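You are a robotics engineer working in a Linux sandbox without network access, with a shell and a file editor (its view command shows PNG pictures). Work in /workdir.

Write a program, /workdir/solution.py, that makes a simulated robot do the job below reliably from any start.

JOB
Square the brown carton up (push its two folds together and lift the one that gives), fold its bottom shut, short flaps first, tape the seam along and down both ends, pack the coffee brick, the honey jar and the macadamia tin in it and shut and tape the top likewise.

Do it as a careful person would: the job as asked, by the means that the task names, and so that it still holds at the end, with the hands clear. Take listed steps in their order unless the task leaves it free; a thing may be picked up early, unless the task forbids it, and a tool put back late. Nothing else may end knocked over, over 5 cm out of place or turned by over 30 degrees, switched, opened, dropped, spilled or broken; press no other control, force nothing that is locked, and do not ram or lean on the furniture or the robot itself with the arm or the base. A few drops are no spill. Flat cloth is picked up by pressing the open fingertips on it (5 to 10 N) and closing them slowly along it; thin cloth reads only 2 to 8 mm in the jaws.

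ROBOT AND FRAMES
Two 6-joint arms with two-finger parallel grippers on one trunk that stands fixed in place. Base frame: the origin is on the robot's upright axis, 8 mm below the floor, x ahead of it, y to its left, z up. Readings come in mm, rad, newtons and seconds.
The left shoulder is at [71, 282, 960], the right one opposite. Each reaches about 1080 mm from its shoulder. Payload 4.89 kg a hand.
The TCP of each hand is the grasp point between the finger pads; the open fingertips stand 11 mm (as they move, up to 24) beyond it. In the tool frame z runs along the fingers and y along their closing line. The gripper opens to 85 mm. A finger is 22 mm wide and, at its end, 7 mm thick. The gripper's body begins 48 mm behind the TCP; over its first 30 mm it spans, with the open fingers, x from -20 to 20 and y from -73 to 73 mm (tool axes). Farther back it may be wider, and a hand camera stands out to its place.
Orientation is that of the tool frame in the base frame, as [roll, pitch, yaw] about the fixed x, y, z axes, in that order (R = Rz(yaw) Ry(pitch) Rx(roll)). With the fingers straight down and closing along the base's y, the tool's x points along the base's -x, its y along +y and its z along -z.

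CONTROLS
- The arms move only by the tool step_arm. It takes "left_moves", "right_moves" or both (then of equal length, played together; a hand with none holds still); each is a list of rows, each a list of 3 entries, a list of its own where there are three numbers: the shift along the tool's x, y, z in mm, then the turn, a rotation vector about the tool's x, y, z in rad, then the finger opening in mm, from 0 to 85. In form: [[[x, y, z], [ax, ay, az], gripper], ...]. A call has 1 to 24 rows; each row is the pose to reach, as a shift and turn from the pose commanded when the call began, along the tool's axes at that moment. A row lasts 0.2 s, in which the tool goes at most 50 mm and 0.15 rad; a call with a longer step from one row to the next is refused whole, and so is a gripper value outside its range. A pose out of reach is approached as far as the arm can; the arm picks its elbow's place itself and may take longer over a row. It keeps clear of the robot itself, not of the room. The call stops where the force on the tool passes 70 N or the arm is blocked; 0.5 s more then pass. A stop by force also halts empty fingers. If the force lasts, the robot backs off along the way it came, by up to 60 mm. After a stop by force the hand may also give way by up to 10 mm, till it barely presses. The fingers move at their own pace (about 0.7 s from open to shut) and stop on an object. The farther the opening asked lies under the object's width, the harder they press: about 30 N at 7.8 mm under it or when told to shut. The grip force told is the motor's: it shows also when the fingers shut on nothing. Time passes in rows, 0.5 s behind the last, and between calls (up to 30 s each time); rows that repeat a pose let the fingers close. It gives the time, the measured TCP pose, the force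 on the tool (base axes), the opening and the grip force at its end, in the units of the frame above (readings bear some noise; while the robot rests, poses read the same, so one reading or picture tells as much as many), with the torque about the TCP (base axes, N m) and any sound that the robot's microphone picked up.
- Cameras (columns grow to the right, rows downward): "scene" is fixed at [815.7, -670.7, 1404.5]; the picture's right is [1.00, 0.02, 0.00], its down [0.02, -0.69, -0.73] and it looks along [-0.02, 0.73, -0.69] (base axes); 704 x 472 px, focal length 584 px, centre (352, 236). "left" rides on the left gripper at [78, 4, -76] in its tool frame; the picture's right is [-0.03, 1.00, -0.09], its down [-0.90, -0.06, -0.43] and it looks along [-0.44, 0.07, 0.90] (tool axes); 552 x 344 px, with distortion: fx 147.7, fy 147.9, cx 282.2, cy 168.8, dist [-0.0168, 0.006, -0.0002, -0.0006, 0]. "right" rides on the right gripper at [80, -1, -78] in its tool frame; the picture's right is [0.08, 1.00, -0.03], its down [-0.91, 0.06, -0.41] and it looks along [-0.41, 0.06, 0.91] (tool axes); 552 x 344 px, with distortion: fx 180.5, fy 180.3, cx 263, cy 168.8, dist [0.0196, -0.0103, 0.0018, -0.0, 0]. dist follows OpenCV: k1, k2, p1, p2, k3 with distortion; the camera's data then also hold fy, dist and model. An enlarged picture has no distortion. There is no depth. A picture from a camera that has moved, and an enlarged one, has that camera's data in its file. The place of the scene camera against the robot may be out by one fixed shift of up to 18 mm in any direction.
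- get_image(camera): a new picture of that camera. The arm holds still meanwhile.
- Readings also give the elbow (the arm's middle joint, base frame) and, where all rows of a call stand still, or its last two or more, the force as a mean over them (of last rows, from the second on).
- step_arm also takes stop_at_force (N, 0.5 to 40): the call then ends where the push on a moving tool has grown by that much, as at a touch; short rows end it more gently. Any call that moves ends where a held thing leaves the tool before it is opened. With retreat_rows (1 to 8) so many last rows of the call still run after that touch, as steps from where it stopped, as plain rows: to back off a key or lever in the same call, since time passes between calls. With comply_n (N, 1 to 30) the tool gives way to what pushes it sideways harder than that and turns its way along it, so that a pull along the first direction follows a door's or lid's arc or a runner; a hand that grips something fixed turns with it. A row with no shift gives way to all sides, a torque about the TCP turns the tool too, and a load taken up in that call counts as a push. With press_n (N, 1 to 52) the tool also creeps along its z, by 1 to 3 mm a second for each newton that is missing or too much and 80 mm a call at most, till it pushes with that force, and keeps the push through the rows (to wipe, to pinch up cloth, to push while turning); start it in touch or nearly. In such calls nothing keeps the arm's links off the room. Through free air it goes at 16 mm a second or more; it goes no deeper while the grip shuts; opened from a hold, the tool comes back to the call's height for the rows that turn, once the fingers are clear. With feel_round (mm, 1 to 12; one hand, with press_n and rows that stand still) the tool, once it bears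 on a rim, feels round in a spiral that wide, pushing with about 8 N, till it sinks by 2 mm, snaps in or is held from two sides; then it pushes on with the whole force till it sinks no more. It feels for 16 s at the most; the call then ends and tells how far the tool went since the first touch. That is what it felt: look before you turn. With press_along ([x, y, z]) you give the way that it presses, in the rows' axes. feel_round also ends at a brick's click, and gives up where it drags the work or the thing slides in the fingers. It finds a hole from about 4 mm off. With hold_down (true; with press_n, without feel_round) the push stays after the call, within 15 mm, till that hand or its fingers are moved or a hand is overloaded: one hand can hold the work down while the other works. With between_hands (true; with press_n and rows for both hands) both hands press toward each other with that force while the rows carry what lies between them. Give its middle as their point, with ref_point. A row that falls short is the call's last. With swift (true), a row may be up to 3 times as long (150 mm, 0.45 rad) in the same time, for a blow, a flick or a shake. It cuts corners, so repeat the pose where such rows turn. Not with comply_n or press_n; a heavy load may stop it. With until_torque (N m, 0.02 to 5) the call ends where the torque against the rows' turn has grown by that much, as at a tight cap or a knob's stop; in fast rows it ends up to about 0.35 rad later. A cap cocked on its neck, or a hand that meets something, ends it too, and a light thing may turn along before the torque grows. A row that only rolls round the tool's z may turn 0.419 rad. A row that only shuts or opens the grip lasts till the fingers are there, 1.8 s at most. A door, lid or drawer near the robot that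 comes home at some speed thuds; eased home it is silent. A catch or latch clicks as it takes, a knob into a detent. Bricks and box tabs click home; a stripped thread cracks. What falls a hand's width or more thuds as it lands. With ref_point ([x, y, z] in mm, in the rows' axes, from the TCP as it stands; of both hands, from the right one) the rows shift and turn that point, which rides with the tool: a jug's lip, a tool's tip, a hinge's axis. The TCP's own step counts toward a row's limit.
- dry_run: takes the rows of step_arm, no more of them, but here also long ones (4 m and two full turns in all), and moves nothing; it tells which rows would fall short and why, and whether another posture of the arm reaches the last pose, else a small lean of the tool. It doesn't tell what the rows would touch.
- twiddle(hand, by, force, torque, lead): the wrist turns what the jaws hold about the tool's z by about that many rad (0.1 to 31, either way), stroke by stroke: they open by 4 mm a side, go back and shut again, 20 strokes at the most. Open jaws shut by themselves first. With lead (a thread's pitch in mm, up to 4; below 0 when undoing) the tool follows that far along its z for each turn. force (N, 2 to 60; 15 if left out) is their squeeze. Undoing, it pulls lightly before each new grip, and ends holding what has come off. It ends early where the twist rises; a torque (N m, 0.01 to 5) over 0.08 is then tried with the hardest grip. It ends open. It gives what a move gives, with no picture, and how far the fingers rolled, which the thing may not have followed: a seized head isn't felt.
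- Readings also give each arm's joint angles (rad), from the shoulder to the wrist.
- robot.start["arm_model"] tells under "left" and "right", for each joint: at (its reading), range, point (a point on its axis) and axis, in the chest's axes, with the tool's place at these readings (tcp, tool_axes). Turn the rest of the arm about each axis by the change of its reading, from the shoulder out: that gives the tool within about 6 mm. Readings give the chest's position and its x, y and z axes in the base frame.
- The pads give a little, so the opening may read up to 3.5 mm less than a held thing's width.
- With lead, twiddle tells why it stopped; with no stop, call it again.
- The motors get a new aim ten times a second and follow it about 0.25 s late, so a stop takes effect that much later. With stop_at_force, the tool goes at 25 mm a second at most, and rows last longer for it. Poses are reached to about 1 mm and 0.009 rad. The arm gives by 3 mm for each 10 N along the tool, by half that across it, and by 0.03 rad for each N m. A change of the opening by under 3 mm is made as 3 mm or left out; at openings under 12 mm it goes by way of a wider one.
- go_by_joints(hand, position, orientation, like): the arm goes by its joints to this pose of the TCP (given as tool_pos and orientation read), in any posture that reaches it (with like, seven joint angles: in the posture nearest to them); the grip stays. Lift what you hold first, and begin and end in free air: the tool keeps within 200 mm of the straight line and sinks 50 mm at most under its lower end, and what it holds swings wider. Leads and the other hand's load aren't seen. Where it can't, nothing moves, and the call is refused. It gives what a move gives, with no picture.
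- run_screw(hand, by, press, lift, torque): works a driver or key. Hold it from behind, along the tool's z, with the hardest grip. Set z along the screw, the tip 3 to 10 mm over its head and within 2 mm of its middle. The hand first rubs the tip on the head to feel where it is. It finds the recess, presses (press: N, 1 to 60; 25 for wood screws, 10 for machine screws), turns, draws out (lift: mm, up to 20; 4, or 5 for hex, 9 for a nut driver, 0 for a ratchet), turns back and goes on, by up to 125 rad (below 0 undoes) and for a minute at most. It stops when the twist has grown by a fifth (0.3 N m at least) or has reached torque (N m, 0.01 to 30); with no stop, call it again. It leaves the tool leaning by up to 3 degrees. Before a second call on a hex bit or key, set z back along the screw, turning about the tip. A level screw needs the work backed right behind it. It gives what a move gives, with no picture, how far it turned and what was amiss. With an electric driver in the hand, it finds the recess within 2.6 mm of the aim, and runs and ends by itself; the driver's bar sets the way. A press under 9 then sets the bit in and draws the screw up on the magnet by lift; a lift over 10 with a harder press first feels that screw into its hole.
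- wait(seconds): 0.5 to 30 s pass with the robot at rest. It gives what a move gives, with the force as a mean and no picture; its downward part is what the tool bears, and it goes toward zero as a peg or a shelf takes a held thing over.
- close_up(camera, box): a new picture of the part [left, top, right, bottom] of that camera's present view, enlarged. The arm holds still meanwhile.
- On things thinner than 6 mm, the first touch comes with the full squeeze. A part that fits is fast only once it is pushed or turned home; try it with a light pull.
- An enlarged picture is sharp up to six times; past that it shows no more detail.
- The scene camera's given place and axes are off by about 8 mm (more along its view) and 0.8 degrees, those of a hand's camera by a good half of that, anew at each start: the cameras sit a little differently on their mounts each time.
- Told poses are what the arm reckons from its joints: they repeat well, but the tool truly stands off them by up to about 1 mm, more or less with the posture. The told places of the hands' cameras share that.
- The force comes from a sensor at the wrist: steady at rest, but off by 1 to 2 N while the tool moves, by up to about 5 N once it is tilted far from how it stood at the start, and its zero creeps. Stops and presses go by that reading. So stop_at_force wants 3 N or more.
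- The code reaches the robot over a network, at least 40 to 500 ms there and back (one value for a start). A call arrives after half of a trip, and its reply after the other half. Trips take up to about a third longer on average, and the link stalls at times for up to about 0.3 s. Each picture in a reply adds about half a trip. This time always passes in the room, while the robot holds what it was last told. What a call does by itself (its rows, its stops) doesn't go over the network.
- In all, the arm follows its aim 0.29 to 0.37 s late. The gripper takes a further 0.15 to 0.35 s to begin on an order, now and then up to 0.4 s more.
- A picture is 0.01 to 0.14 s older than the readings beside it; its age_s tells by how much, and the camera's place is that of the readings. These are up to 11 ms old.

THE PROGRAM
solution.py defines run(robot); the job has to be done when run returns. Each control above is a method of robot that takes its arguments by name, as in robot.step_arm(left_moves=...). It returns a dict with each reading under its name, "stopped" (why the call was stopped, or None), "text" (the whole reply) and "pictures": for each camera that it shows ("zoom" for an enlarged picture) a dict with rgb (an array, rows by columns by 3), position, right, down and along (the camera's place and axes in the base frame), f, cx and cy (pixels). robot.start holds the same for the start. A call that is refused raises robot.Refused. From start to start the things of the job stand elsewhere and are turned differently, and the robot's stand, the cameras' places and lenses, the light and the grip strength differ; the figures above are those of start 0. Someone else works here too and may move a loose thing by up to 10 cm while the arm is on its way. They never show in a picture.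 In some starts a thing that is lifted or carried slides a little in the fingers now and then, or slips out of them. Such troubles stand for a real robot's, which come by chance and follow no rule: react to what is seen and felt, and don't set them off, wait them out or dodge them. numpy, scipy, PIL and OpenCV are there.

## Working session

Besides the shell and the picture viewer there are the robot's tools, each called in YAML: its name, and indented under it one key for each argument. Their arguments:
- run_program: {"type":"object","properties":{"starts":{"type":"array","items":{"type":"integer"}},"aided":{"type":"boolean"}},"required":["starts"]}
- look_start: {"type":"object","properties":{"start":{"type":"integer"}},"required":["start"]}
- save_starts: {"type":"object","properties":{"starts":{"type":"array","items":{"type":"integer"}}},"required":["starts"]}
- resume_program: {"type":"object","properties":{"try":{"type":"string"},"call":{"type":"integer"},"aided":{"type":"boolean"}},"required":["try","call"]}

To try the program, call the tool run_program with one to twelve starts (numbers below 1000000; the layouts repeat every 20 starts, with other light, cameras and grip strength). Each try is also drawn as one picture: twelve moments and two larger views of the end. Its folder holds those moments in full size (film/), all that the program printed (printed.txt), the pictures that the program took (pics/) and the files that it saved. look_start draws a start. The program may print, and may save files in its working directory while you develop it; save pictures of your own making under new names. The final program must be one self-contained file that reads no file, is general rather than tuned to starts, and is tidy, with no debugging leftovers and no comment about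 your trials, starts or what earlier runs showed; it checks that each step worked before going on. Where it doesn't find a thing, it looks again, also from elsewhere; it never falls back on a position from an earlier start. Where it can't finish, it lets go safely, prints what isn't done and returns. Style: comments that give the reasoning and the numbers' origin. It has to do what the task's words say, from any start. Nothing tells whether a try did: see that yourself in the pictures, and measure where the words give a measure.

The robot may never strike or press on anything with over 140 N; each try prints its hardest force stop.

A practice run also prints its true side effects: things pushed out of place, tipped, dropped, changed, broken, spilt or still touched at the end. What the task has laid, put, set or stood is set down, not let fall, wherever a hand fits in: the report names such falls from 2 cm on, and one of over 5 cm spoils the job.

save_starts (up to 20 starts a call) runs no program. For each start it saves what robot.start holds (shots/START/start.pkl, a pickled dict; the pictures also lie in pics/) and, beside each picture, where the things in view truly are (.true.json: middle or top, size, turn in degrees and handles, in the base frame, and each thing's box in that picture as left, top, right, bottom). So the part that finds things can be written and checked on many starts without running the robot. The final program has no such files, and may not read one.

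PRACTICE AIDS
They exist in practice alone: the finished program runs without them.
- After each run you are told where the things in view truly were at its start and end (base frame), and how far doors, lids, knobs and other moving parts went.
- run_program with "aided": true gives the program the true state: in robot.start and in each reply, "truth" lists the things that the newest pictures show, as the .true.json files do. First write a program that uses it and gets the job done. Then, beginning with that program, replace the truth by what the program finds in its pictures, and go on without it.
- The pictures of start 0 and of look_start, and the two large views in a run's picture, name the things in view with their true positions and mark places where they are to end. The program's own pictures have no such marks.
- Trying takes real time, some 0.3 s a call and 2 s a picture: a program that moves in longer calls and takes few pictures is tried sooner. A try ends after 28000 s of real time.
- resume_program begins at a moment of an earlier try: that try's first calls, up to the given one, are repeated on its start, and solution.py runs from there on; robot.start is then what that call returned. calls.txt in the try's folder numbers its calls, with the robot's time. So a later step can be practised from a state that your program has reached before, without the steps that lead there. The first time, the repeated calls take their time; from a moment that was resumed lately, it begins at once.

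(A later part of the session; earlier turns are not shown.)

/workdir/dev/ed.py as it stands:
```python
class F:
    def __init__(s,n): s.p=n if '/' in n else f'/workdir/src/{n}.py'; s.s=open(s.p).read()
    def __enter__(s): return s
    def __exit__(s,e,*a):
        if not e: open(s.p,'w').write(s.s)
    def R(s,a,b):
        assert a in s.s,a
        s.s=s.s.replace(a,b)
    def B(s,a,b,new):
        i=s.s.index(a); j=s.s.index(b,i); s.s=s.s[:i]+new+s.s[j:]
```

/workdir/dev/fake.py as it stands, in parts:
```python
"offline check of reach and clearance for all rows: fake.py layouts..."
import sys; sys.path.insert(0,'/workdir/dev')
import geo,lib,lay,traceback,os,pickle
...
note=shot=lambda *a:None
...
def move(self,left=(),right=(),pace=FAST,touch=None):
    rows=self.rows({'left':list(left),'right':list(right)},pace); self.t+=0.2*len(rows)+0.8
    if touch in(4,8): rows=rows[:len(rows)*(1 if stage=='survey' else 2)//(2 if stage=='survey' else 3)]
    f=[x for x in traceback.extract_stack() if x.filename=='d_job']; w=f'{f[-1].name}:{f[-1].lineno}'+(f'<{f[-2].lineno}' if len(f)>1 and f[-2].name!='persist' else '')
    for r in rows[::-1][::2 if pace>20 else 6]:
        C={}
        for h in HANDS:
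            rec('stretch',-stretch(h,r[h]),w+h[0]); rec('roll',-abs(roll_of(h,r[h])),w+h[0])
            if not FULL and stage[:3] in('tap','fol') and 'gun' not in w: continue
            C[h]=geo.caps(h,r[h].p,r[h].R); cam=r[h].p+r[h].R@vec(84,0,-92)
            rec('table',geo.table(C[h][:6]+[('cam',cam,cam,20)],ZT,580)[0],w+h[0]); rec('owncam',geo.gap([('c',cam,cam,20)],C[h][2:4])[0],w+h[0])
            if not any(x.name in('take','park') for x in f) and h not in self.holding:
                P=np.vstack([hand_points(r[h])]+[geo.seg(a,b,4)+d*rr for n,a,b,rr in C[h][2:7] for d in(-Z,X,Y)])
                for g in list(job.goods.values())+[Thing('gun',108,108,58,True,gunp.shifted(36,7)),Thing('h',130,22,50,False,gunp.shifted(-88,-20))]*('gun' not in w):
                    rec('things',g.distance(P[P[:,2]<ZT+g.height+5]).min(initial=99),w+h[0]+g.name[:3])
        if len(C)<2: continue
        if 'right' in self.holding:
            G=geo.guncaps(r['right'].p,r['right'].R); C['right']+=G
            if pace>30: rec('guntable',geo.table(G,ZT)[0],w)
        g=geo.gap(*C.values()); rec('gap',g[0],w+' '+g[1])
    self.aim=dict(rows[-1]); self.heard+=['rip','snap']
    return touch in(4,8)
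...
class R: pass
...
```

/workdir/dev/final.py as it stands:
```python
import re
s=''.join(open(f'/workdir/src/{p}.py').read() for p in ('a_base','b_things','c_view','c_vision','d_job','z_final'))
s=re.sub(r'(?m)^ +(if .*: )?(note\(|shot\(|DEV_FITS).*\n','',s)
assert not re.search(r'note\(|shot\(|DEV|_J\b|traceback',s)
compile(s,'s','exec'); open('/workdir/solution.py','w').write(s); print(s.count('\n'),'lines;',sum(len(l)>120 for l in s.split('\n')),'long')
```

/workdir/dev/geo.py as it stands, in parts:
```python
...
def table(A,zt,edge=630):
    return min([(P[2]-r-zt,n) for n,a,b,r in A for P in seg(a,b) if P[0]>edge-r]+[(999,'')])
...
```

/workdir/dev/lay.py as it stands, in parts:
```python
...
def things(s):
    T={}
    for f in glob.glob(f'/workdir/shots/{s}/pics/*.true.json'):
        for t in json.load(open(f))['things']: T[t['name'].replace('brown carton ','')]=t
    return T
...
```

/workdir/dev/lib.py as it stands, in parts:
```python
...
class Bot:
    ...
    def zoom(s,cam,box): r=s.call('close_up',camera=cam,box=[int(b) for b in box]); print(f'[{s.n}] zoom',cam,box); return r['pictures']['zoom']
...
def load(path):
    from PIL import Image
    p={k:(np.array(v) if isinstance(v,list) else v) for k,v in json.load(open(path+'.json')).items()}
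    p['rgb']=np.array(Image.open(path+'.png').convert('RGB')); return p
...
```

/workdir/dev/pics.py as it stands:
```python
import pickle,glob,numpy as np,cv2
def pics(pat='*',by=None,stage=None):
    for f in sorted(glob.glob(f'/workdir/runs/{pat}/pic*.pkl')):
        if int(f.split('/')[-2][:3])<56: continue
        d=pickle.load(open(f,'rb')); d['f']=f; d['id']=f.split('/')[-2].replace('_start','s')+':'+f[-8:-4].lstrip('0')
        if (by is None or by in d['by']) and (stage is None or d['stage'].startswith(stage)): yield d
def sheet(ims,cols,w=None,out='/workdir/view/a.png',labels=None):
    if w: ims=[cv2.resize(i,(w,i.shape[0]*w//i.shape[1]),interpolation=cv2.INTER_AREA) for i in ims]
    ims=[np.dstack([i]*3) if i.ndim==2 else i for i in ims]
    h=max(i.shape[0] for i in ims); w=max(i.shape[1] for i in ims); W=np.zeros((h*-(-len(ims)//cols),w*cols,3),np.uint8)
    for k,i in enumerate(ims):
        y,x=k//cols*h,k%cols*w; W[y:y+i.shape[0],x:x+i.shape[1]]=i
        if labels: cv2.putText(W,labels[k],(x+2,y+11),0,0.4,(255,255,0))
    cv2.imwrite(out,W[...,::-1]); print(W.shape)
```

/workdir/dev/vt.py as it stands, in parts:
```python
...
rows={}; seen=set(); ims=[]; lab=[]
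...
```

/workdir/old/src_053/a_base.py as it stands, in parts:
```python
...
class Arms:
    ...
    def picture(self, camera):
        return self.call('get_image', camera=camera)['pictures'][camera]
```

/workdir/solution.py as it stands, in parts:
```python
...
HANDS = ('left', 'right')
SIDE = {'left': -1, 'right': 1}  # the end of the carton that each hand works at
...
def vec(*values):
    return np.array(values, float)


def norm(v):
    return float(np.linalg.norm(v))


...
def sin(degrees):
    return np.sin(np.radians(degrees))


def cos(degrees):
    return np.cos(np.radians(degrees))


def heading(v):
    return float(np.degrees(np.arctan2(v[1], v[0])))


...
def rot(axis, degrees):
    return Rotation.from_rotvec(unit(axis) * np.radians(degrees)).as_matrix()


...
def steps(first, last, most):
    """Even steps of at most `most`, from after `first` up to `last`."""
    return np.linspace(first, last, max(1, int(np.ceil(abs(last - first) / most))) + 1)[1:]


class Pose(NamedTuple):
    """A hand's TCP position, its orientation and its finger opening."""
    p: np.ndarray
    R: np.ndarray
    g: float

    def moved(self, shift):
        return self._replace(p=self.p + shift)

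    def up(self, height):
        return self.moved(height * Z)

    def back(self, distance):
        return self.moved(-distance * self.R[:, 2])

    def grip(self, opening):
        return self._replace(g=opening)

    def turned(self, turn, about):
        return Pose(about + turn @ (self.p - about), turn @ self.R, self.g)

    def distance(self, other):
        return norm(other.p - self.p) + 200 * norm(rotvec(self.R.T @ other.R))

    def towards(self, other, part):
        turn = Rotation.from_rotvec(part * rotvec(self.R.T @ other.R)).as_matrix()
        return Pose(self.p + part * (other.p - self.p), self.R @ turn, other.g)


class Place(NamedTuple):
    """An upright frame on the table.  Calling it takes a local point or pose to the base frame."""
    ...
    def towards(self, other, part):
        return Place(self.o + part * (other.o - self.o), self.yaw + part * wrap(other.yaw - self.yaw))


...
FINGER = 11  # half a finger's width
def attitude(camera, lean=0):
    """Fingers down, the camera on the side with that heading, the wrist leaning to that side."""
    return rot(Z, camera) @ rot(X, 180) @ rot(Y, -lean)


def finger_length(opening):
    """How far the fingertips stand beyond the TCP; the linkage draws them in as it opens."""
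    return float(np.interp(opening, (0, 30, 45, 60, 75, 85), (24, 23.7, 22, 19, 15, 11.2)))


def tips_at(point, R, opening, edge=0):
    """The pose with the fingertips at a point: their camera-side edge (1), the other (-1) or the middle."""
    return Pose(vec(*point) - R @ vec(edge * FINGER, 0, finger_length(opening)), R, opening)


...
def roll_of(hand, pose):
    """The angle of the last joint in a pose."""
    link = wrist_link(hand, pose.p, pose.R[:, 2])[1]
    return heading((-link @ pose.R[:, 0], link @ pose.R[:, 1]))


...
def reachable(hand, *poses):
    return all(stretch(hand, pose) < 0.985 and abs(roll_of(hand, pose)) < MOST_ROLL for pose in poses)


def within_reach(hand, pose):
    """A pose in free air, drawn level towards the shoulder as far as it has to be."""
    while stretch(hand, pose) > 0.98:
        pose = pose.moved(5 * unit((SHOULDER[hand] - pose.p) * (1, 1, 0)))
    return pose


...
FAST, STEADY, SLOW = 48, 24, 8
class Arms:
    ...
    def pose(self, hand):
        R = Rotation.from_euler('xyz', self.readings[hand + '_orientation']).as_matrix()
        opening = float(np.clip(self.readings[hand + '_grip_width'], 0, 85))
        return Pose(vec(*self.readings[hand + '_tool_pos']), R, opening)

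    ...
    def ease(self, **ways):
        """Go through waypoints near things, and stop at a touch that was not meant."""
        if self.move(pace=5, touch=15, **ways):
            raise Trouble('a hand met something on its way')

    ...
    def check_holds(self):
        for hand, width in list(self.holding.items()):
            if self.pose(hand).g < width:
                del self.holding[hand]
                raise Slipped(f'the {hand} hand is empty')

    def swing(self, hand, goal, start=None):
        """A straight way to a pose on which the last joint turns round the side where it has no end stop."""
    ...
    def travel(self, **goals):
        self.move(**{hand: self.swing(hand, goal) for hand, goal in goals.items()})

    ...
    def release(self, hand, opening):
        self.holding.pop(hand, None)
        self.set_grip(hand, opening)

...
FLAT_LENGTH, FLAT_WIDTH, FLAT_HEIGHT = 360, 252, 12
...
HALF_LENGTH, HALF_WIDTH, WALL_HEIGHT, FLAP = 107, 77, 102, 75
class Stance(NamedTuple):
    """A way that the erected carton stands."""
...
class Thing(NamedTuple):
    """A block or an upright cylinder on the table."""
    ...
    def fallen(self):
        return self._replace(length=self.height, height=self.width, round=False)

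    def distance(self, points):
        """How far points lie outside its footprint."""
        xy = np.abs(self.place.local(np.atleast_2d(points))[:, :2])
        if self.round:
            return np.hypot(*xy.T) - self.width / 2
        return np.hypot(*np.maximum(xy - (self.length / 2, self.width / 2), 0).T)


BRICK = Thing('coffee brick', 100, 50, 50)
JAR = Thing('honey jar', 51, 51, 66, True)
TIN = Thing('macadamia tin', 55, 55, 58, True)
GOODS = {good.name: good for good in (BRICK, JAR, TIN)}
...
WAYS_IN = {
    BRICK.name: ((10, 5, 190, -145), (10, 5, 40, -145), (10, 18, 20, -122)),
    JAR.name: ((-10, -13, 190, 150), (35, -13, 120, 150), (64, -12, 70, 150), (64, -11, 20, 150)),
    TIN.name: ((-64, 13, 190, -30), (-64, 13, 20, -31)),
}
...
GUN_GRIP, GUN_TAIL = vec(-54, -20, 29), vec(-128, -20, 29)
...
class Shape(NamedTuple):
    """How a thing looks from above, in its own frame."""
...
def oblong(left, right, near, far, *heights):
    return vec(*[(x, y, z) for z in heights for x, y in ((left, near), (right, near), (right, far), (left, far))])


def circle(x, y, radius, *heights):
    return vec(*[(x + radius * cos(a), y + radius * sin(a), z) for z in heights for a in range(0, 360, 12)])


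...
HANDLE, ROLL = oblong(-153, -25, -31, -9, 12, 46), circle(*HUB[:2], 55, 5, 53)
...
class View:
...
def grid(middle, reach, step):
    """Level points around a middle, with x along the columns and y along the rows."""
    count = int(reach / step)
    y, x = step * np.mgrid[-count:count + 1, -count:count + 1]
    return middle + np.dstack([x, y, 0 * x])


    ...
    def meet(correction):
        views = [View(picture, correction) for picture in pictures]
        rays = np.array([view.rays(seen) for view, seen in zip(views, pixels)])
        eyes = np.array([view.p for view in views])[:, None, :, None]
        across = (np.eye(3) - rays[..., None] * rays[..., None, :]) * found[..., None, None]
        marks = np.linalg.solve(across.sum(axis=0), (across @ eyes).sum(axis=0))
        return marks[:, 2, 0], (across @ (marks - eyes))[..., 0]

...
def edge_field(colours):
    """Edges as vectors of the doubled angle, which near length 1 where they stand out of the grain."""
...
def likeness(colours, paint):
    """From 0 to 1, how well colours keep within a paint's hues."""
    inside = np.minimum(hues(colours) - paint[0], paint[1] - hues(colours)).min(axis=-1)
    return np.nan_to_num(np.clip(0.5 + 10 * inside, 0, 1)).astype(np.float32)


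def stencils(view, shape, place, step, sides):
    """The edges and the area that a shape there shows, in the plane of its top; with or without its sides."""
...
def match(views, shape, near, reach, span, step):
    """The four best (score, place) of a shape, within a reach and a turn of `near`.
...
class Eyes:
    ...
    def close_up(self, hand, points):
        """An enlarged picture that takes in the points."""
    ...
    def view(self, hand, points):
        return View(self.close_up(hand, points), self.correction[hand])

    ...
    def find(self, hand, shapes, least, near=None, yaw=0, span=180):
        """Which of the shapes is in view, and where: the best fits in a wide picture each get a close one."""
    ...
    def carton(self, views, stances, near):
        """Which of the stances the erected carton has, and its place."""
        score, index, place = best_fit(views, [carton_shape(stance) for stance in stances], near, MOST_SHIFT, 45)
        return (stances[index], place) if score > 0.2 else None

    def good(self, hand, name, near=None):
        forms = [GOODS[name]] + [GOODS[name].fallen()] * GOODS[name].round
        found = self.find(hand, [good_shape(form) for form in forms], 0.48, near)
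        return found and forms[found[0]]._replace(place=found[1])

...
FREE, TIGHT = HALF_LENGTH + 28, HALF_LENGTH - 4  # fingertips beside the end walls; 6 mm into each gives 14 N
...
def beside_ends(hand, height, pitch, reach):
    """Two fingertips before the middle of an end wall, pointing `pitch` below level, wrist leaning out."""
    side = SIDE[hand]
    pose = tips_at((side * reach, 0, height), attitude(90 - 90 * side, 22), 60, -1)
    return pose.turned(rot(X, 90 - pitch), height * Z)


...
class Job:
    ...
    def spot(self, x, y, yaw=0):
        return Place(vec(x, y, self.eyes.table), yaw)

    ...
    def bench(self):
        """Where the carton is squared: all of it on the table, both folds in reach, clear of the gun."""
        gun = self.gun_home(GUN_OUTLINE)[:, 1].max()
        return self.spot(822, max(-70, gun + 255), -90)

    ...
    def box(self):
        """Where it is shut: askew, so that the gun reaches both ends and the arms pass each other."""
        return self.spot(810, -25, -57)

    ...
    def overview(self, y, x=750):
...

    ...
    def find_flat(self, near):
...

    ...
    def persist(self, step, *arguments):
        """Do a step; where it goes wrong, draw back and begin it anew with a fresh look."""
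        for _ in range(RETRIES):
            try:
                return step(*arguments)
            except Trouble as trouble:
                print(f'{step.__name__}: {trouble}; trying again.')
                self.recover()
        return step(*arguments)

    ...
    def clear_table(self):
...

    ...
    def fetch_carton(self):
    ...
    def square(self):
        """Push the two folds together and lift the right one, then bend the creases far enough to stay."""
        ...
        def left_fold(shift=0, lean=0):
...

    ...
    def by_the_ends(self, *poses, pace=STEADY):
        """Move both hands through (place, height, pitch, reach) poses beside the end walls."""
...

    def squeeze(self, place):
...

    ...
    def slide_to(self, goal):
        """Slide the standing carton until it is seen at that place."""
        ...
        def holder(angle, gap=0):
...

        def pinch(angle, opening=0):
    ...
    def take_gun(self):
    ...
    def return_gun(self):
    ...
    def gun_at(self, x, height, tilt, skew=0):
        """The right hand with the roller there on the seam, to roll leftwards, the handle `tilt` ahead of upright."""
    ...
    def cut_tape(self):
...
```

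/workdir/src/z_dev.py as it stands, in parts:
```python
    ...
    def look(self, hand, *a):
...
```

```bash
cd /workdir && cp -r src old/src_066 && sed -i "s/^    self.aim=dict(rows\[-1\]);/    ROWS.extend([np.r_[r[h].p,r[h].R.ravel(),r[h].g] for r in rows for h in HANDS]); self.aim=dict(rows[-1]);/; s/^REC={}/REC={}; ROWS=[]/" dev/fake.py && echo "print('sum',len(ROWS),np.sum(ROWS).round(4))" >> dev/fake.py && python3 dev/fake.py 1 2 5 6 | tail -1
cat > /tmp/e.py <<'E'
from ed import F
with F('a_base') as f:
    f.B('Units are mm','"""\nimport re','''The hands' cameras find everything: known outlines are matched against the edges in a picture.
Heights are then found by touch, and sticking and cutting of the tape are heard.  Every step ends
with a check; where that fails, the hands draw back and the step begins anew with a fresh look.

Units are mm, newtons and degrees.  Work on the carton is written in its own frame: x along its
length towards the robot's right, y across it away from the robot, z up from the table.
''')
    f.R('''    def distance(self, other):
''','''    def distance(self, other):
        """Shift and turn in one measure; a turn counts by the way of the wrist, about 200 mm off."""
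''')
    f.B("    parts = [(x, half + 7","    return pose.p + np.array([(x, side",'''    parts = [(x, half + 7, finger_length(pose.g)) for x in (-FINGER, FINGER)]
    parts += [(x, half + 18, -20) for x in (-14, 14)] + [(x, half + 31, -48) for x in (-20, 20)]
    parts += [(x, 20, z) for x in (64, 98) for z in (-60, -94)] + [(-57, 20, -105)]
''')
    f.R("pace / 130)\n","pace / 130)  # a row may turn by 0.15 rad at most\n")
    f.R("batch = rows[:24]\n","batch = rows[:24]  # as many as a call takes\n")
    f.R("        if self.move(pace=5, touch=15, **ways):\n","        if self.move(pace=5, touch=15, **ways):  # well over the sensor's drift, well under any harm\n")
    f.R('''    def check_holds(self):
''','''    def check_holds(self):
        """Fingers that have come closer than a held thing is wide have lost it."""
''')
with F('b_things') as f:
    f.R('''TUBE = Stance(''','''# These follow from the sizes above: walls of 102, flaps of 75, and 4 more for each board on top.
TUBE = Stance(''')
    f.R('''    def fallen(self):
''','''    def fallen(self):
        """A cylinder on its side, as a block."""
''')
    f.B("GUN_OUTLINE =","GUN_GRIP, GUN_TAIL",'''GUN_OUTLINE = vec((-153, -31, 0), (-153, -9, 0), (-2, 45, 0), (36, 62, 0), (74, 45, 0), (154, -40, 0), (150, -63, 0))
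''')
    f.B("# Ranges of the two hues","def good_shape",'''# Ranges of the two hues, with room for the cameras' colour casts.
PAINTS = {
    BRICK.name: ((0.03, -0.6), (1, 0.02)),  # green
    JAR.name: ((-0.7, -2), (0, -0.33)),  # brass and amber
    TIN.name: ((-0.1, -0.03), (0.9, 1)),  # steel and blue
}
CARD, RED = ((-0.45, -0.9), (0, -0.13)), ((-2, -0.4), (-0.55, 0.5))


''')
    f.B("    whole, x, y = GOODS","def carton_shape",'''    x, y, z, paint = good.length / 2, good.width / 2, good.height, PAINTS[good.name]
    if good.round:  # nothing else has a lid's outline, so its colour may be further off
        return Shape(z, 0, [circle(0, 0, y, 0, z)], [circle(0, 0, y, z)], paint + vec([-0.1], [0.1]))
    if GOODS[good.name].round:
        return Shape(y, 180, [circle(-y, 0, y, -x, x) @ rot(Y, -90)], [], paint)
    return Shape(z, 180, [oblong(-x, x, -y, y, 0, z)], [oblong(-x, x, -y, y, z)], paint)


''')
    f.B("FLAT_SHAPE =","HANDLE, ROLL =",'''# The flat carton shows its outline, two creases, and two slits between the flaps that tell its ends apart.
SLITS = [oblong(-33, -27, 52, 126, 12), oblong(-33, -27, -126, -52, 12)]
FLAT_SHAPE = Shape(10, 360, [oblong(-180, 180, -126, 126, 10)], [oblong(-180, 180, -50, 50, 10)] + SLITS, CARD)

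# The gun's parts: the red hub and handle, the roll of tape and the steel plate.
HUB, HUB_RADIUS = vec(36, 7.5, 54), 36.8
''')
    f.R("FLAT_LENGTH, FLAT_WIDTH, FLAT_HEIGHT = 360, 252, 12","FLAT_LENGTH, FLAT_HEIGHT = 360, 12")
with F('c_view') as f:
    f.R("200, 1), 16, 46\n","200, 1), 16, 46  # a mark may seem up to 30 mm off in another view\n")
    f.R('''    correction = np.zeros(6)
    for most''','''    def errors(correction):
        """The rays' misses, and the correction weighed against a bracket's usual 4 mm and 0.4 degrees."""
        return np.append(meet(correction)[1], correction / np.repeat((4, 0.4), 3))

    correction = np.zeros(6)
    for most''')
    f.B("        # The second part weighs","        heights, misses = meet","        correction = least_squares(errors, correction, loss='soft_l1').x\n")
    f.B("            cv2.line(edges","    return edges /",'''            ends = np.rint([16 * a, 16 * b]).astype(int)  # in sixteenths of a pixel
            cv2.line(edges, *ends, (cos(doubled), sin(doubled)), shift=4)
''')
    f.B("    pairs = [stencils(","def match(",'''    sides = reach < 150  # over a wider reach the perspective changes too much for one stencil
    pairs = [stencils(view, shape, near._replace(yaw=near.yaw + turn), step, sides) for turn in turns]
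    colours = view.colours(grid(near.o + shape.height * Z, (int(reach / step) + len(pairs[0][0]) / 2) * step, step))
    field, painted = edge_field(colours), likeness(colours, shape.paint)
    # Labels and glare may hide half of the paint without loss.
    return [cv2.matchTemplate(field, edges, cv2.TM_CCORR)
            * np.minimum(1, 0.2 + 1.5 * cv2.matchTemplate(painted, area, cv2.TM_CCORR)) for edges, area in pairs]


''')
    f.R("(110 * step)))\n","(110 * step)))  # corners move 2 steps a turn\n")
with F('c_vision') as f:
    f.R("by 100 mm\n","""by 100 mm
# A score is about the part of an outline that shows.  Card stands out little from a wooden table;
# the goods and the gun stand out well, but a knot in the wood or a finger may fit almost by half.
CARD_SCORE, FLAT_SCORE, THING_SCORE = 0.2, 0.23, 0.48
""")
    f.R('''    def close_up(self, hand, points):
        """An enlarged picture that takes in the points."""''','''    def close_up(self, hand, points):
        """An enlarged picture that takes in the points; the camera rides on the hand as in its first picture."""''')
    f.B("            camera = pose.p + pose.R @ vec(80","        view = self.view(hand, grid(near.o + shapes",'''            camera = pose.p + pose.R @ vec(80, 0, -80)
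            height = camera[2] - self.table
            near, reach = Place(camera - sight * height / sight[2], yaw), 0.75 * height
''')
    f.R("[FLAT_SHAPE], 0.23,","[FLAT_SHAPE], FLAT_SCORE,"); f.R("score > 0.2 else","score > CARD_SCORE else"); f.R("forms], 0.48, near","forms], THING_SCORE, near")
    f.R("self.find(hand, shapes[:1], 0.62, near) or self.find(hand, shapes, 0.45, near)","self.find(hand, shapes[:1], 1.3 * THING_SCORE, near) or self.find(hand, shapes, THING_SCORE, near)")
    f.R('''    def good(self, hand, name, near=None):
''','''    def good(self, hand, name, near=None):
        """A good as it stands or lies."""
''')
    f.R("> 0.035) > 0.7\n","> 0.035) > 0.7  # glare pales the tape in places\n")
with F('d_job') as f:
    f.R('''class Job:
''','''class Job:
    """The steps of the job, and what is known of the things between them."""

''')
    f.R('''within one step\n''','''within one step
VIEWPOINTS = {  # (y, x) of further places to look from; together they cover what the hands can reach
    'left': ((120, 790), (330, 690), (-40, 700)),
    'right': ((-260, 780), (-600, 800), (-380, 660), (-160, 720)),
}
''')
    f.B("        for y, x in {'left'","            if not found:","        for y, x in VIEWPOINTS[hand]:\n")
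    f.R('''    def overview(self, y, x=750):
''','''    def overview(self, y, x=750):
        """A hand above everything, its camera taking in the table from the near edge on."""
''')
    f.R('''    def find_flat(self, near):
''','''    def find_flat(self, near):
        """Look down on the flat carton, with the right hand kept to its own side."""
''')
    f.R("note where it is, and in which of the stances.","three views tell where it is, and in which of the stances.")
    f.R('''            arms.travel(right=within_reach('right', Pose(near((x, y, min(top + 200, 430))), attitude(camera, lean), 85)))
''','''            above = Pose(near((x, y, min(top + 200, 430))), attitude(camera, lean), 85)
            arms.travel(right=within_reach('right', above))
''')
    f.B("        for camera, lean, x, y in ((90","            self.arms.travel(**{hand: Pose(middles",'''        sides = ((90, 0, -30, 0), (135, -15, -30, 50), (270, 0, -30, 0), (225, 10, -50, -50), (180, -15, -30, 0))
        for camera, lean, x, y in sides:
''')
    f.R('''    def clear_table(self):
''','''    def clear_table(self):
        """Put aside the goods that are in the way, the leftmost first, which frees places for the others."""
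''')
    f.R('''    def fetch_carton(self):
''','''    def fetch_carton(self):
        """Slide the flat carton until it is seen at the bench."""
''')
    f.R('''            things.append(Thing('carton', 2 * HALF_LENGTH + 10, 2 * HALF_WIDTH + 10, self.stance.top, place=self.carton))
''','''            size = 2 * HALF_LENGTH + 10, 2 * HALF_WIDTH + 10, self.stance.top
            things.append(Thing('carton', *size, place=self.carton))
''')
    f.R('''a `style` fixes its lean and its offset from the middle."""''','''a `style` fixes its lean and its offset from the middle.

        It is held near its top, so that the fingers stay clear of the other goods in the carton.
        """''')
    f.R('''                options.append((norm(there.place.o - good.place.o) + abs(camera - 180) - 5 * gap - 30 * room, there, pose))
''','''                cost = norm(there.place.o - good.place.o) + abs(camera - 180) - 5 * gap - 30 * room  # room comes first
                options.append((cost, there, pose))
''')
    f.R('''        pin = tube(tips_at((117''','''        # Square alone would spring back.  The left hand pins the bottom flap to the table, and the
        # right one holds the walls 45 degrees past square, from where they spring back to square.
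        pin = tube(tips_at((117''')
    f.B("        clear = left_fold(-20, 27).up(150)","        arms.move(left=[outside, pin.up(8)]",'''        clear, above = left_fold(-20, 27).up(150), outside.moved(tube.R @ vec(-40, -20, 150))
        arms.move(left=[left_fold(-20, 27).up(10), clear] + arms.swing('left', above, clear))
''')
    f.R('''    def squeeze(self, place):
''','''    def squeeze(self, place):
        """The force with which the hands push towards each other along the carton."""
''')
    f.B("        arms.travel(**{hand: within_reach(hand, place(beside_ends","        zero = self.squeeze(place)",'''        above = {hand: place(beside_ends(hand, self.stance.top + 50, 70, FREE + 20)) for hand in HANDS}
        arms.travel(**{hand: within_reach(hand, pose) for hand, pose in above.items()})
        arms.ease(**{hand: [place(beside_ends(hand, height + up, pitch, FREE + up / 2)) for up in (30, 0)]
                     for hand in HANDS})
''')
    f.R("np.arange(9, -12, -2.5):\n","np.arange(9, -12, -2.5):  # down until the table bears it\n")
    f.R("(3.5, 4, 5, 6):\n","(3.5, 4, 5, 6):  # the flaps and the tape need it within about 6 mm\n")
    f.B("            self.by_the_ends(*[(self.carton.towards(goal, part), height + 1","            self.carton = goal",'''            way = [(self.carton.towards(goal, part), height + 1, 85, TIGHT) for part in steps(0, 1, 0.15)]
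            self.by_the_ends(*way, pace=SLOW)
''')
    f.R("held.g)) for x, y, lift, camera in WAYS_IN[name]]","held.g))\n               for x, y, lift, camera in WAYS_IN[name]]")
    f.R("        lean, offset = style = (4, 15)","        # The hand leans by 20 degrees to reach an end without touching its flap, and holds the brick off\n        # its middle to leave room for the camera.\n        lean, _ = style = (4, 15)")
    f.R('''        self.slide_to(box)
        arms.travel(left=pusher''','''        # Both short flaps at once, since a push from one side would slide the light carton away.
        self.slide_to(box)
        arms.travel(left=pusher''')
    f.R('''        arms.move(left=[pinch(0, 30).back(70)])''','''        # The far long flap goes half way over them and so keeps them down for the right hand.
        arms.move(left=[pinch(0, 30).back(70)])''')
    f.R('''        arms.move(right=[holder(95).up(20)''','''        # The right hand folds the near long flap flat, while the pinch keeps the carton in place.
        arms.move(right=[holder(95).up(20)''')
    f.R('''        arms.move(left=[pinch(a) for a in steps(59, 32''','''        # One left finger pulls the far flap down, and the other takes the near one over; 13 mm give 20 N.
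        arms.move(left=[pinch(a) for a in steps(59, 32''')
    f.B("            if reachable('right', pose, pose.back(100)) and","                return pose",'''            before = pose.back(100)
            if reachable('right', pose, before) and roll_of('right', pose) * roll_of('right', before) > 0:
''')
    f.B("            tipped = [within_reach","        camera = (camera + tilt)",'''            tipped = [held.turned(rot(place.R[:, 0], -part * tilt), edge) for part in (0, 0.2, 0.4, 0.55)]
            arms.move(right=[within_reach('right', pose) for pose in tipped], pace=SLOW)
            arms.release('right', 50)
            away = arms.aim['right'].back(40)
            return arms.move(right=[within_reach('right', pose) for pose in (away, away.up(130))], pace=SLOW)
        # The tail rises on an arc round the roller, which is 283 mm from the pads.
        lifting = [place(Pose(vec(tail[0] + x, tail[1], z), attitude(camera), 0))
                   for x, z in ((15, 120), (70, 230), (150, 315))]
        arms.move(right=[within_reach('right', pose) for pose in lifting], pace=STEADY)
        note('hangs')
''')
    f.R("        laying = [self.spot(830, -420, 20)(Pose","        bed = self.spot(830, -420, 20)\n        laying = [bed(Pose")
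    f.R('''    def take_gun(self):
''','''    def take_gun(self):
        """Pick the gun up by its handle, after a close look has shown it where the hand is heading."""
''')
    f.R('''    def return_gun(self):
''','''    def return_gun(self):
        """Lay the gun back where it lay at first."""
''')
    f.R("        if silent > 1:\n","        if silent > 1:  # one point may lie on tape that sticks already\n")
    f.R('''    def lay_tape(self):
''','''    def beside_box(self, camera, lean):
        """The left hand high and to the left, out of the gun's way."""
        return self.box(Pose(vec(-330, 230, self.crease + 220), attitude(camera, lean), 60))

    def lay_tape(self):
        """Roll one strip up the right end, along the seam and down the left end.

        It sticks from 4 N on, and over 6 N across the handle would twist the gun in the fingers.  So the
        gun tilts to push along itself, and is lifted round the edges.  The left hand keeps the carton still.
        """
''')
    f.R("box(Pose(vec(-330, 230, crease + 220), attitude(-135, 12), 60))","self.beside_box(-135, 12)")
    f.R("box(Pose(vec(-330, 230, crease + 220), attitude(170, 20), 60))","self.beside_box(170, 20)")
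    f.R("        self.pinned = False\n        arms.move(left=[hold.up(30)","        self.pinned = False  # half a strip holds the flaps\n        arms.move(left=[hold.up(30)")
    f.B("        arms.move(right=[gun_at(-104, top + 8","        hold = box(tips_at((-25",'''        edge = [gun_at(-104, top + 8, 25), gun_at(-end, top + 6, 50, 10), gun_at(-end - 14, crease, 68, 14)]
        arms.move(right=edge, pace=STEADY)
''')
    f.R('''    def cut_tape(self):
''','''    def cut_tape(self):
        """Tilt the handle back until the blade meets the end wall and the tape is heard to snap."""
''')
    f.R("10), 85) for hand, side in SIDE.items()}","10), 85)\n                 for hand, side in SIDE.items()}")
E
PYTHONPATH=dev python3 /tmp/e.py; python3 dev/fake.py 1 2 5 6 | tail -1; python3 dev/final.py; awk 'length>120' solution.py; python3 -m pyflakes solution.py 2>&1 | head; cd dev; python3 vt.py 066_start36 good flat gun | tail -5 | cut -c1-200
```

```text
sum 23368 41276611.6884
sum 23368 41276611.6884
1627 lines; 0 long
python3.13: No module named pyflakes
gun 3 rank 0.00/0.00/0.00 score 0.82/0.83/0.84 alt 0.26/0.30/0.31 false 0.52/0.57/0.58 ex 0.98/1.08/1.30 ey 1.80/1.93/1.95 eyaw -0.93/-0.07/-0.00 t 10.99/11.04/12.62
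ick 5 rank 0.00/0.00/0.00 score 0.72/0.73/0.76 alt 1.00/1.00/1.00 false 0.00/0.00/0.00 ex 0.00/0.83/1.28 ey -3.21/-0.94/0.19 eyaw -0.24/-0.24/0.00 t 0.20/0.29/0.30
tin 4 rank 0.00/0.00/0.00 score 0.80/0.81/0.84 alt 0.50/0.56/0.74 false 0.23/0.37/0.40 ex -0.20/0.34/0.50 ey -0.48/-0.16/0.43 eyaw 0.00/0.00/0.00 t 0.49/0.71/0.85
jar 6 rank 0.00/1.50/3.00 score 0.63/0.68/0.68 alt 0.58/0.73/0.82 false 0.22/0.41/0.42 ex 0.92/1.33/1.74 ey -0.91/0.03/0.42 eyaw 0.00/0.00/0.00 t 0.49/0.77/0.94
(191, 1528, 3)
```

```bash
cd /workdir && cat > dev/proof.py <<'E'
import sys,json; sys.path.insert(0,'/workdir/dev')
from pics import *
ims=[];lab=[]
for r in sorted(glob.glob(f'/workdir/runs/{sys.argv[1]}*')):
    print(r.split('/')[-1],open(r+'/printed.txt').read().replace('; trying again.','').replace('\n',' | ')[:600])
    F=sorted(glob.glob(r+'/pics/*zoom.json'),key=lambda f:int(f.split('/')[-1].split('_')[0])); J=[json.load(open(f)) for f in F]
    P=np.array([j['position'] for j in J]); A=np.array([j['along'] for j in J])
    L=[i for i in range(len(F)-1) if np.hypot(P[i,0]-636,P[i,1]-243)<25 and P[i+1,1]<-200 and A[i,1]<-.2]
    ins=[i for i in range(len(F)) if np.hypot(P[i,0]-790,P[i,1]+66)<20 and A[i,2]<-.93 and 1100<P[i,2]<1145 and (len(L)<2 or i<L[-1]) and (P[i]!=P[i-1]).any()][-1:]
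    sel=([L[0]-1,L[0],L[0]+1] if L else [])+ins+([L[-1]-1,L[-1],L[-1]+1] if len(L)>1 else [])
    row=[cv2.imread(F[i][:-4]+'png')[...,::-1] for i in sel]; ims+=row+[np.zeros((344,552,3),np.uint8)]*(7-len(row)); lab+=[r.split('start')[-1]]+['']*6
sheet(ims,7,180,labels=lab)
E
python3 dev/proof.py 066_start23; python3 dev/final.py; cp solution.py old/final_067.py
```

```text
066_start23 
(113, 1260, 3)
1627 lines; 0 long
```

run_program:
  starts: [104,106,107,108]

```text
start 104: the program ran to its end; ended at 1012 s after 552 calls; force stops 0; side effects: none; picture: runs/067_start104/film.png
truly, at the start (base frame, mm): coffee brick middle [953.0, 181.0, 769.0], turned 170.0 degrees; brown carton inside top [811.0, -25.0, 823.0], turned -99.0 degrees; honey jar middle [748.0, 138.0, 777.0], turned 25.0 degrees; macadamia tin middle [861.0, 304.0, 773.0], turned -116.0 degrees; brown carton back bottom flap middle [744.0, -166.0, 755.0], turned to 0.0 degrees (shut 90.0, open 0.0); brown carton right bottom flap middle [744.0, -196.0, 749.0], turned to -0.0 degrees (shut 90.0, open 0.0); brown carton left bottom flap middle [776.0, 11.0, 753.0], turned to 0.0 degrees (shut 90.0, open 0.0); brown carton front bottom flap middle [767.0, -18.0, 746.0], turned to 0.0 degrees (shut 90.0, open 0.0); brown carton back wall middle [832.0, -180.0, 755.0], turned to 178.0 degrees (shut 90.0, open 0.0); brown carton right wall middle [827.0, -210.0, 749.0], turned to 2.0 degrees (shut 90.0, open 0.0)
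truly, at the end (base frame, mm): brown carton middle [875.0, 18.0, 797.0], turned -56.0 degrees; coffee brick middle [820.0, -22.0, 777.0], turned -178.0 degrees; brown carton inside top [811.0, -24.0, 752.0], turned -56.0 degrees; honey jar middle [840.0, -81.0, 785.0], turned -46.0 degrees; macadamia tin middle [787.0, 36.0, 781.0], turned -22.0 degrees; brown carton left top flap middle [774.0, 32.0, 844.0], turned to 90.0 degrees (shut 90.0, open 0.0); red tape gun middle [877.0, -398.0, 773.0], turned -33.0 degrees; brown carton left wall middle [752.0, 64.0, 797.0], turned to 89.0 degrees (shut 90.0, open 0.0); brown carton front top flap middle [843.0, -3.0, 847.0], turned to 90.3 degrees (shut 90.0, open 0.0); brown carton back top flap middle [780.0, -48.0, 847.0], turned to 90.3 degrees (shut 90.0, open 0.0); brown carton left bottom flap middle [774.0, 32.0, 750.0], turned to 89.7 degrees (shut 90.0, open 0.0); brown carton right top flap middle [849.0, -83.0, 844.0], turned to 90.0 degrees (shut 90.0, open 0.0); brown carton back wall middle [748.0, -69.0, 797.0], turned to 91.0 degrees (shut 90.0, open 0.0); brown carton front bottom flap middle [843.0, -3.0, 746.0], turned to 90.0 degrees (shut 90.0, open 0.0)
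truly, parts that move: brown carton back bottom flap turns from 90 (shut) to 0 (open) degrees: 0 at the start, 0 to 90.3 on the way, 90 at the end; brown carton right bottom flap turns from 90 (shut) to 0 (open) degrees: -0 at the start, -0 to 91.4 on the way, 89.7 at the end; brown carton left bottom flap turns from 90 (shut) to 0 (open) degrees: 0 at the start, 0 to 90.4 on the way, 89.7 at the end; brown carton front bottom flap turns from 90 (shut) to 0 (open) degrees: 0 at the start, 0 to 90.3 on the way, 90 at the end; brown carton back wall turns from 90 (shut) to 0 (open) degrees: 178 at the start, 45 to 178 on the way, 91 at the end; brown carton right wall turns from 90 (shut) to 0 (open) degrees: 2 at the start, 2 to 135 on the way, 89 at the end; brown carton right top flap turns from 90 (shut) to 0 (open) degrees: -0 at the start, -0 to 91.3 on the way, 90 at the end; brown carton back top flap turns from 90 (shut) to 0 (open) degrees: 0 at the start, -0.1 to 90.3 on the way, 90.3 at the end
The carton is packed, shut and taped.

start 106: the program ran to its end; ended at 1203 s after 586 calls; force stops 0; side effects: none; picture: runs/067_start106/film.png
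truly, at the start (base frame, mm): brown carton middle [734.0, -231.0, 732.0], turned -106.0 degrees; coffee brick middle [839.0, -98.0, 755.0], turned -164.0 degrees; brown carton inside top [691.0, -219.0, 809.0], turned -106.0 degrees; honey jar middle [672.0, -31.0, 763.0], turned -94.0 degrees; macadamia tin middle [862.0, 92.0, 759.0], turned -62.0 degrees; brown carton back bottom flap middle [606.0, -350.0, 741.0], turned to 0.0 degrees (shut 90.0, open 0.0); brown carton right bottom flap middle [602.0, -380.0, 735.0], turned to -0.0 degrees (shut 90.0, open 0.0); brown carton back wall middle [692.0, -375.0, 741.0], turned to 178.0 degrees (shut 90.0, open 0.0); brown carton right wall middle [683.0, -404.0, 735.0], turned to 2.0 degrees (shut 90.0, open 0.0); brown carton right top flap middle [764.0, -428.0, 735.0], turned to -0.0 degrees (shut 90.0, open 0.0); brown carton back top flap middle [777.0, -400.0, 741.0], turned to 0.0 degrees (shut 90.0, open 0.0); brown carton front bottom flap middle [649.0, -206.0, 732.0], turned to 0.0 degrees (shut 90.0, open 0.0); brown carton left bottom flap middle [661.0, -178.0, 739.0], turned to 0.0 degrees (shut 90.0, open 0.0); brown carton left wall middle [743.0, -202.0, 739.0], turned to 2.0 degrees (shut 90.0, open 0.0); red tape gun middle [725.0, -637.0, 759.0], turned -4.0 degrees; brown carton front top flap middle [819.0, -256.0, 732.0], turned to 0.0 degrees (shut 90.0, open 0.0)
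truly, at the end (base frame, mm): brown carton middle [878.0, 18.0, 783.0], turned -57.0 degrees; coffee brick middle [827.0, -23.0, 762.0], turned -178.0 degrees; brown carton inside top [814.0, -24.0, 738.0], turned -57.0 degrees; honey jar middle [843.0, -87.0, 770.0], turned -150.0 degrees; macadamia tin middle [791.0, 36.0, 766.0], turned 46.0 degrees; brown carton left top flap middle [777.0, 33.0, 829.0], turned to 90.0 degrees (shut 90.0, open 0.0); brown carton left wall middle [755.0, 64.0, 783.0], turned to 89.3 degrees (shut 90.0, open 0.0); red tape gun middle [724.0, -637.0, 759.0], turned -5.0 degrees; brown carton front top flap middle [846.0, -3.0, 833.0], turned to 90.3 degrees (shut 90.0, open 0.0); brown carton back top flap middle [782.0, -47.0, 833.0], turned to 90.3 degrees (shut 90.0, open 0.0); brown carton left bottom flap middle [777.0, 33.0, 736.0], turned to 89.7 degrees (shut 90.0, open 0.0); brown carton right top flap middle [851.0, -83.0, 829.0], turned to 90.0 degrees (shut 90.0, open 0.0); brown carton back wall middle [750.0, -68.0, 783.0], turned to 90.7 degrees (shut 90.0, open 0.0); brown carton front bottom flap middle [846.0, -3.0, 732.0], turned to 90.0 degrees (shut 90.0, open 0.0)
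truly, parts that move: brown carton back bottom flap turns from 90 (shut) to 0 (open) degrees: 0 at the start, 0 to 90.3 on the way, 90 at the end; brown carton right bottom flap turns from 90 (shut) to 0 (open) degrees: -0 at the start, -0 to 91.4 on the way, 89.7 at the end; brown carton back wall turns from 90 (shut) to 0 (open) degrees: 178 at the start, 45 to 178 on the way, 90.7 at the end; brown carton right wall turns from 90 (shut) to 0 (open) degrees: 2 at the start, 2 to 135 on the way, 89.3 at the end; brown carton right top flap turns from 90 (shut) to 0 (open) degrees: -0 at the start, -0 to 90.9 on the way, 90 at the end; brown carton back top flap turns from 90 (shut) to 0 (open) degrees: 0 at the start, -0.1 to 90.3 on the way, 90.3 at the end; brown carton front bottom flap turns from 90 (shut) to 0 (open) degrees: 0 at the start, 0 to 90.3 on the way, 90 at the end; brown carton left bottom flap turns from 90 (shut) to 0 (open) degrees: 0 at the start, 0 to 91.5 on the way, 89.7 at the end
The carton is packed, shut and taped.

start 107: the program ran to its end; ended at 744 s after 543 calls; force stops 0; side effects: none; picture: runs/067_start107/film.png
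truly, at the start (base frame, mm): coffee brick middle [913.0, 44.0, 760.0], turned 34.0 degrees; brown carton inside top [769.0, -275.0, 813.0], turned -81.0 degrees; honey jar middle [696.0, -78.0, 768.0], turned 5.0 degrees; macadamia tin middle [770.0, 51.0, 764.0], turned 33.0 degrees; brown carton front bottom flap middle [726.0, -282.0, 736.0], turned to 0.0 degrees (shut 90.0, open 0.0); brown carton back bottom flap middle [749.0, -430.0, 745.0], turned to 0.0 degrees (shut 90.0, open 0.0); brown carton left bottom flap middle [725.0, -251.0, 743.0], turned to 0.0 degrees (shut 90.0, open 0.0); brown carton right bottom flap middle [757.0, -459.0, 739.0], turned to -0.0 degrees (shut 90.0, open 0.0); brown carton back wall middle [837.0, -416.0, 745.0], turned to 178.0 degrees (shut 90.0, open 0.0); brown carton left wall middle [809.0, -238.0, 743.0], turned to 2.0 degrees (shut 90.0, open 0.0); brown carton right wall middle [841.0, -446.0, 739.0], turned to 2.0 degrees (shut 90.0, open 0.0)
truly, at the end (base frame, mm): brown carton middle [739.0, -56.0, 861.0], turned -58.0 degrees; coffee brick middle [910.0, 275.0, 760.0], turned 0.0 degrees; brown carton inside top [804.0, -15.0, 906.0], turned -58.0 degrees; honey jar middle [730.0, 336.0, 768.0], turned 35.0 degrees; macadamia tin middle [749.0, 235.0, 764.0], turned 48.0 degrees; brown carton left bottom flap middle [768.0, 43.0, 910.0], turned to 87.1 degrees (shut 90.0, open 0.0); brown carton left wall middle [747.0, 75.0, 861.0], turned to 89.9 degrees (shut 90.0, open 0.0); brown carton back bottom flap middle [844.0, 10.0, 936.0], turned to 51.5 degrees (shut 90.0, open 0.0); brown carton front bottom flap middle [765.0, -40.0, 936.0], turned to 51.5 degrees (shut 90.0, open 0.0); brown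 carton back wall middle [869.0, 26.0, 861.0], turned to 90.1 degrees (shut 90.0, open 0.0); brown carton left top flap middle [747.0, 75.0, 776.0], turned to -0.0 degrees (shut 90.0, open 0.0); brown carton right bottom flap middle [841.0, -73.0, 910.0], turned to 87.1 degrees (shut 90.0, open 0.0); red tape gun middle [808.0, -731.0, 780.0], turned 55.0 degrees; brown carton back top flap middle [869.0, 25.0, 772.0], turned to 1.2 degrees (shut 90.0, open 0.0); brown carton right wall middle [861.0, -106.0, 861.0], turned to 89.9 degrees (shut 90.0, open 0.0); brown carton front top flap middle [740.0, -56.0, 772.0], turned to 1.1 degrees (shut 90.0, open 0.0)
truly, parts that move: brown carton front bottom flap turns from 90 (shut) to 0 (open) degrees: 0 at the start, 0 to 90.3 on the way, 51.5 at the end; brown carton back bottom flap turns from 90 (shut) to 0 (open) degrees: 0 at the start, -0.2 to 90.3 on the way, 51.5 at the end; brown carton left bottom flap turns from 90 (shut) to 0 (open) degrees: 0 at the start, 0 to 90 on the way, 87.1 at the end; brown carton right bottom flap turns from 90 (shut) to 0 (open) degrees: -0 at the start, -0 to 90.6 on the way, 87.1 at the end; brown carton back wall turns from 90 (shut) to 0 (open) degrees: 178 at the start, 45 to 178 on the way, 90.1 at the end; brown carton left wall turns from 90 (shut) to 0 (open) degrees: 2 at the start, 2 to 135 on the way, 89.9 at the end; brown carton right wall turns from 90 (shut) to 0 (open) degrees: 2 at the start, 2 to 135 on the way, 89.9 at the end; brown carton left top flap turns from 90 (shut) to 0 (open) degrees: 0 at the start, 0 to 0 on the way, -0 at the end
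tape: the right hand is empty; trying again.
tape: the tape gun is nowhere to be seen; trying again.
tape: the tape gun is nowhere to be seen; trying again.
tape: the tape gun is nowhere to be seen; trying again.
tape: the tape gun is nowhere to be seen; trying again.
Stopped, because the tape gun is nowhere to be seen.  Not done: tape the bottom, turn the carton over, pack the goods, fold the top shut, tape the top

start 108: the program ran to its end; ended at 1254 s after 583 calls; force stops 0; side effects: none; picture: runs/067_start108/film.png
truly, at the start (base frame, mm): brown carton middle [754.0, -182.0, 749.0], turned -92.0 degrees; coffee brick middle [840.0, 14.0, 772.0], turned -58.0 degrees; brown carton inside top [709.0, -181.0, 825.0], turned -92.0 degrees; honey jar middle [685.0, 43.0, 780.0], turned 38.0 degrees; macadamia tin middle [739.0, 168.0, 776.0], turned -112.0 degrees; brown carton back bottom flap middle [659.0, -329.0, 758.0], turned to 0.0 degrees (shut 90.0, open 0.0); brown carton back wall middle [748.0, -332.0, 758.0], turned to 178.0 degrees (shut 90.0, open 0.0); red tape gun middle [746.0, -559.0, 776.0], turned -46.0 degrees; brown carton back top flap middle [837.0, -336.0, 758.0], turned to 0.0 degrees (shut 90.0, open 0.0); brown carton left bottom flap middle [670.0, -149.0, 755.0], turned to 0.0 degrees (shut 90.0, open 0.0); brown carton front bottom flap middle [665.0, -179.0, 749.0], turned to 0.0 degrees (shut 90.0, open 0.0); brown carton left wall middle [755.0, -152.0, 755.0], turned to 2.0 degrees (shut 90.0, open 0.0); brown carton front top flap middle [843.0, -186.0, 749.0], turned to 0.0 degrees (shut 90.0, open 0.0); brown carton left top flap middle [840.0, -156.0, 755.0], turned to 0.0 degrees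 (shut 90.0, open 0.0)
truly, at the end (base frame, mm): brown carton middle [876.0, 18.0, 799.0], turned -57.0 degrees; coffee brick middle [825.0, -22.0, 779.0], turned 2.0 degrees; brown carton inside top [812.0, -24.0, 755.0], turned -57.0 degrees; honey jar middle [842.0, -83.0, 787.0], turned -33.0 degrees; macadamia tin middle [788.0, 37.0, 783.0], turned 13.0 degrees; red tape gun middle [746.0, -561.0, 776.0], turned -47.0 degrees; brown carton left top flap middle [775.0, 32.0, 846.0], turned to 90.0 degrees (shut 90.0, open 0.0); brown carton left wall middle [754.0, 64.0, 799.0], turned to 89.3 degrees (shut 90.0, open 0.0); brown carton front top flap middle [844.0, -3.0, 850.0], turned to 90.3 degrees (shut 90.0, open 0.0); brown carton back top flap middle [781.0, -47.0, 850.0], turned to 90.3 degrees (shut 90.0, open 0.0); brown carton left bottom flap middle [775.0, 32.0, 752.0], turned to 89.7 degrees (shut 90.0, open 0.0); brown carton right top flap middle [850.0, -83.0, 846.0], turned to 90.0 degrees (shut 90.0, open 0.0); brown carton back wall middle [749.0, -68.0, 799.0], turned to 90.7 degrees (shut 90.0, open 0.0); brown carton front bottom flap middle [844.0, -3.0, 749.0], turned to 90.0 degrees (shut 90.0, open 0.0)
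truly, parts that move: brown carton back bottom flap turns from 90 (shut) to 0 (open) degrees: 0 at the start, 0 to 90.3 on the way, 90 at the end; brown carton back wall turns from 90 (shut) to 0 (open) degrees: 178 at the start, 45 to 178 on the way, 90.7 at the end; brown carton back top flap turns from 90 (shut) to 0 (open) degrees: 0 at the start, -0.3 to 90.3 on the way, 90.3 at the end; brown carton left bottom flap turns from 90 (shut) to 0 (open) degrees: 0 at the start, 0 to 90.4 on the way, 89.7 at the end; brown carton front bottom flap turns from 90 (shut) to 0 (open) degrees: 0 at the start, 0 to 90.3 on the way, 90 at the end; brown carton left wall turns from 90 (shut) to 0 (open) degrees: 2 at the start, 2 to 135 on the way, 89.3 at the end; brown carton front top flap turns from 90 (shut) to 0 (open) degrees: 0 at the start, -0.4 to 90.3 on the way, 90.3 at the end; brown carton left top flap turns from 90 (shut) to 0 (open) degrees: 0 at the start, 0 to 90 on the way, 90 at the end
pack_good: the left hand is empty; trying again.
The carton is packed, shut and taped.
```

```bash
cd /workdir; cat > /tmp/a.py <<'E'
import sys,json; sys.path.insert(0,'/workdir/dev')
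from pics import *
r='/workdir/runs/067_start107'
F=sorted(glob.glob(r+'/pics/*zoom.json'),key=lambda f:int(f.split('/')[-1].split('_')[0])); J=[json.load(open(f)) for f in F]
P=np.array([j['position'] for j in J]); N=[int(f.split('/')[-1].split('_')[0]) for f in F]
first=[i for i in range(1,len(F)) if np.abs(P[i]-P[i-1]).max()>2 and P[i,1]<-150 and N[i]>200][:8]
print(J[0].keys(),[(N[i],P[i].round().tolist()) for i in first])
sel=[first[0],first[2],first[2]+1,first[4],first[4]+1,first[4]+7]
sheet([cv2.imread(F[i][:-4]+'png')[...,::-1] for i in sel],3,400,labels=[str(N[i]) for i in sel])
E
python3 /tmp/a.py; sed -n '205,232p' runs/067_start107/calls.txt | cut -c1-60 | tr '\n' ';'
```

```text
dict_keys(['position', 'right', 'down', 'along', 'f', 'cx', 'cy', 'age_s']) [(212, [805.0, -277.0, 1228.0]), (214, [808.0, -230.0, 1227.0]), (244, [661.0, -455.0, 1142.0]), (248, [719.0, -765.0, 998.0]), (260, [659.0, -454.0, 1143.0]), (273, [689.0, -263.0, 1142.0]), (286, [711.0, -603.0, 1143.0]), (298, [570.0, -384.0, 1142.0])]
(502, 1200, 3)
205 348.6 s step_arm;206 352.6 s step_arm;207 352.7 s close_up;208 353.5 s close_up;209 358.3 s step_arm;210 360.2 s step_arm;211 360.3 s close_up;212 361.0 s close_up;213 363.6 s step_arm;214 366.9 s step_arm;215 368.9 s step_arm;216 371.5 s step_arm;217 373.4 s step_arm;218 374.7 s step_arm;219 379.4 s step_arm;220 381.3 s step_arm;221 383.2 s step_arm;222 383.3 s close_up;223 384.1 s close_up;224 384.5 s close_up;225 384.8 s close_up;226 385.2 s close_up;227 385.5 s close_up;228 388.4 s close_up;229 389.4 s close_up;230 390.4 s close_up;231 391.3 s close_up;232 392.3 s close_up;
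```

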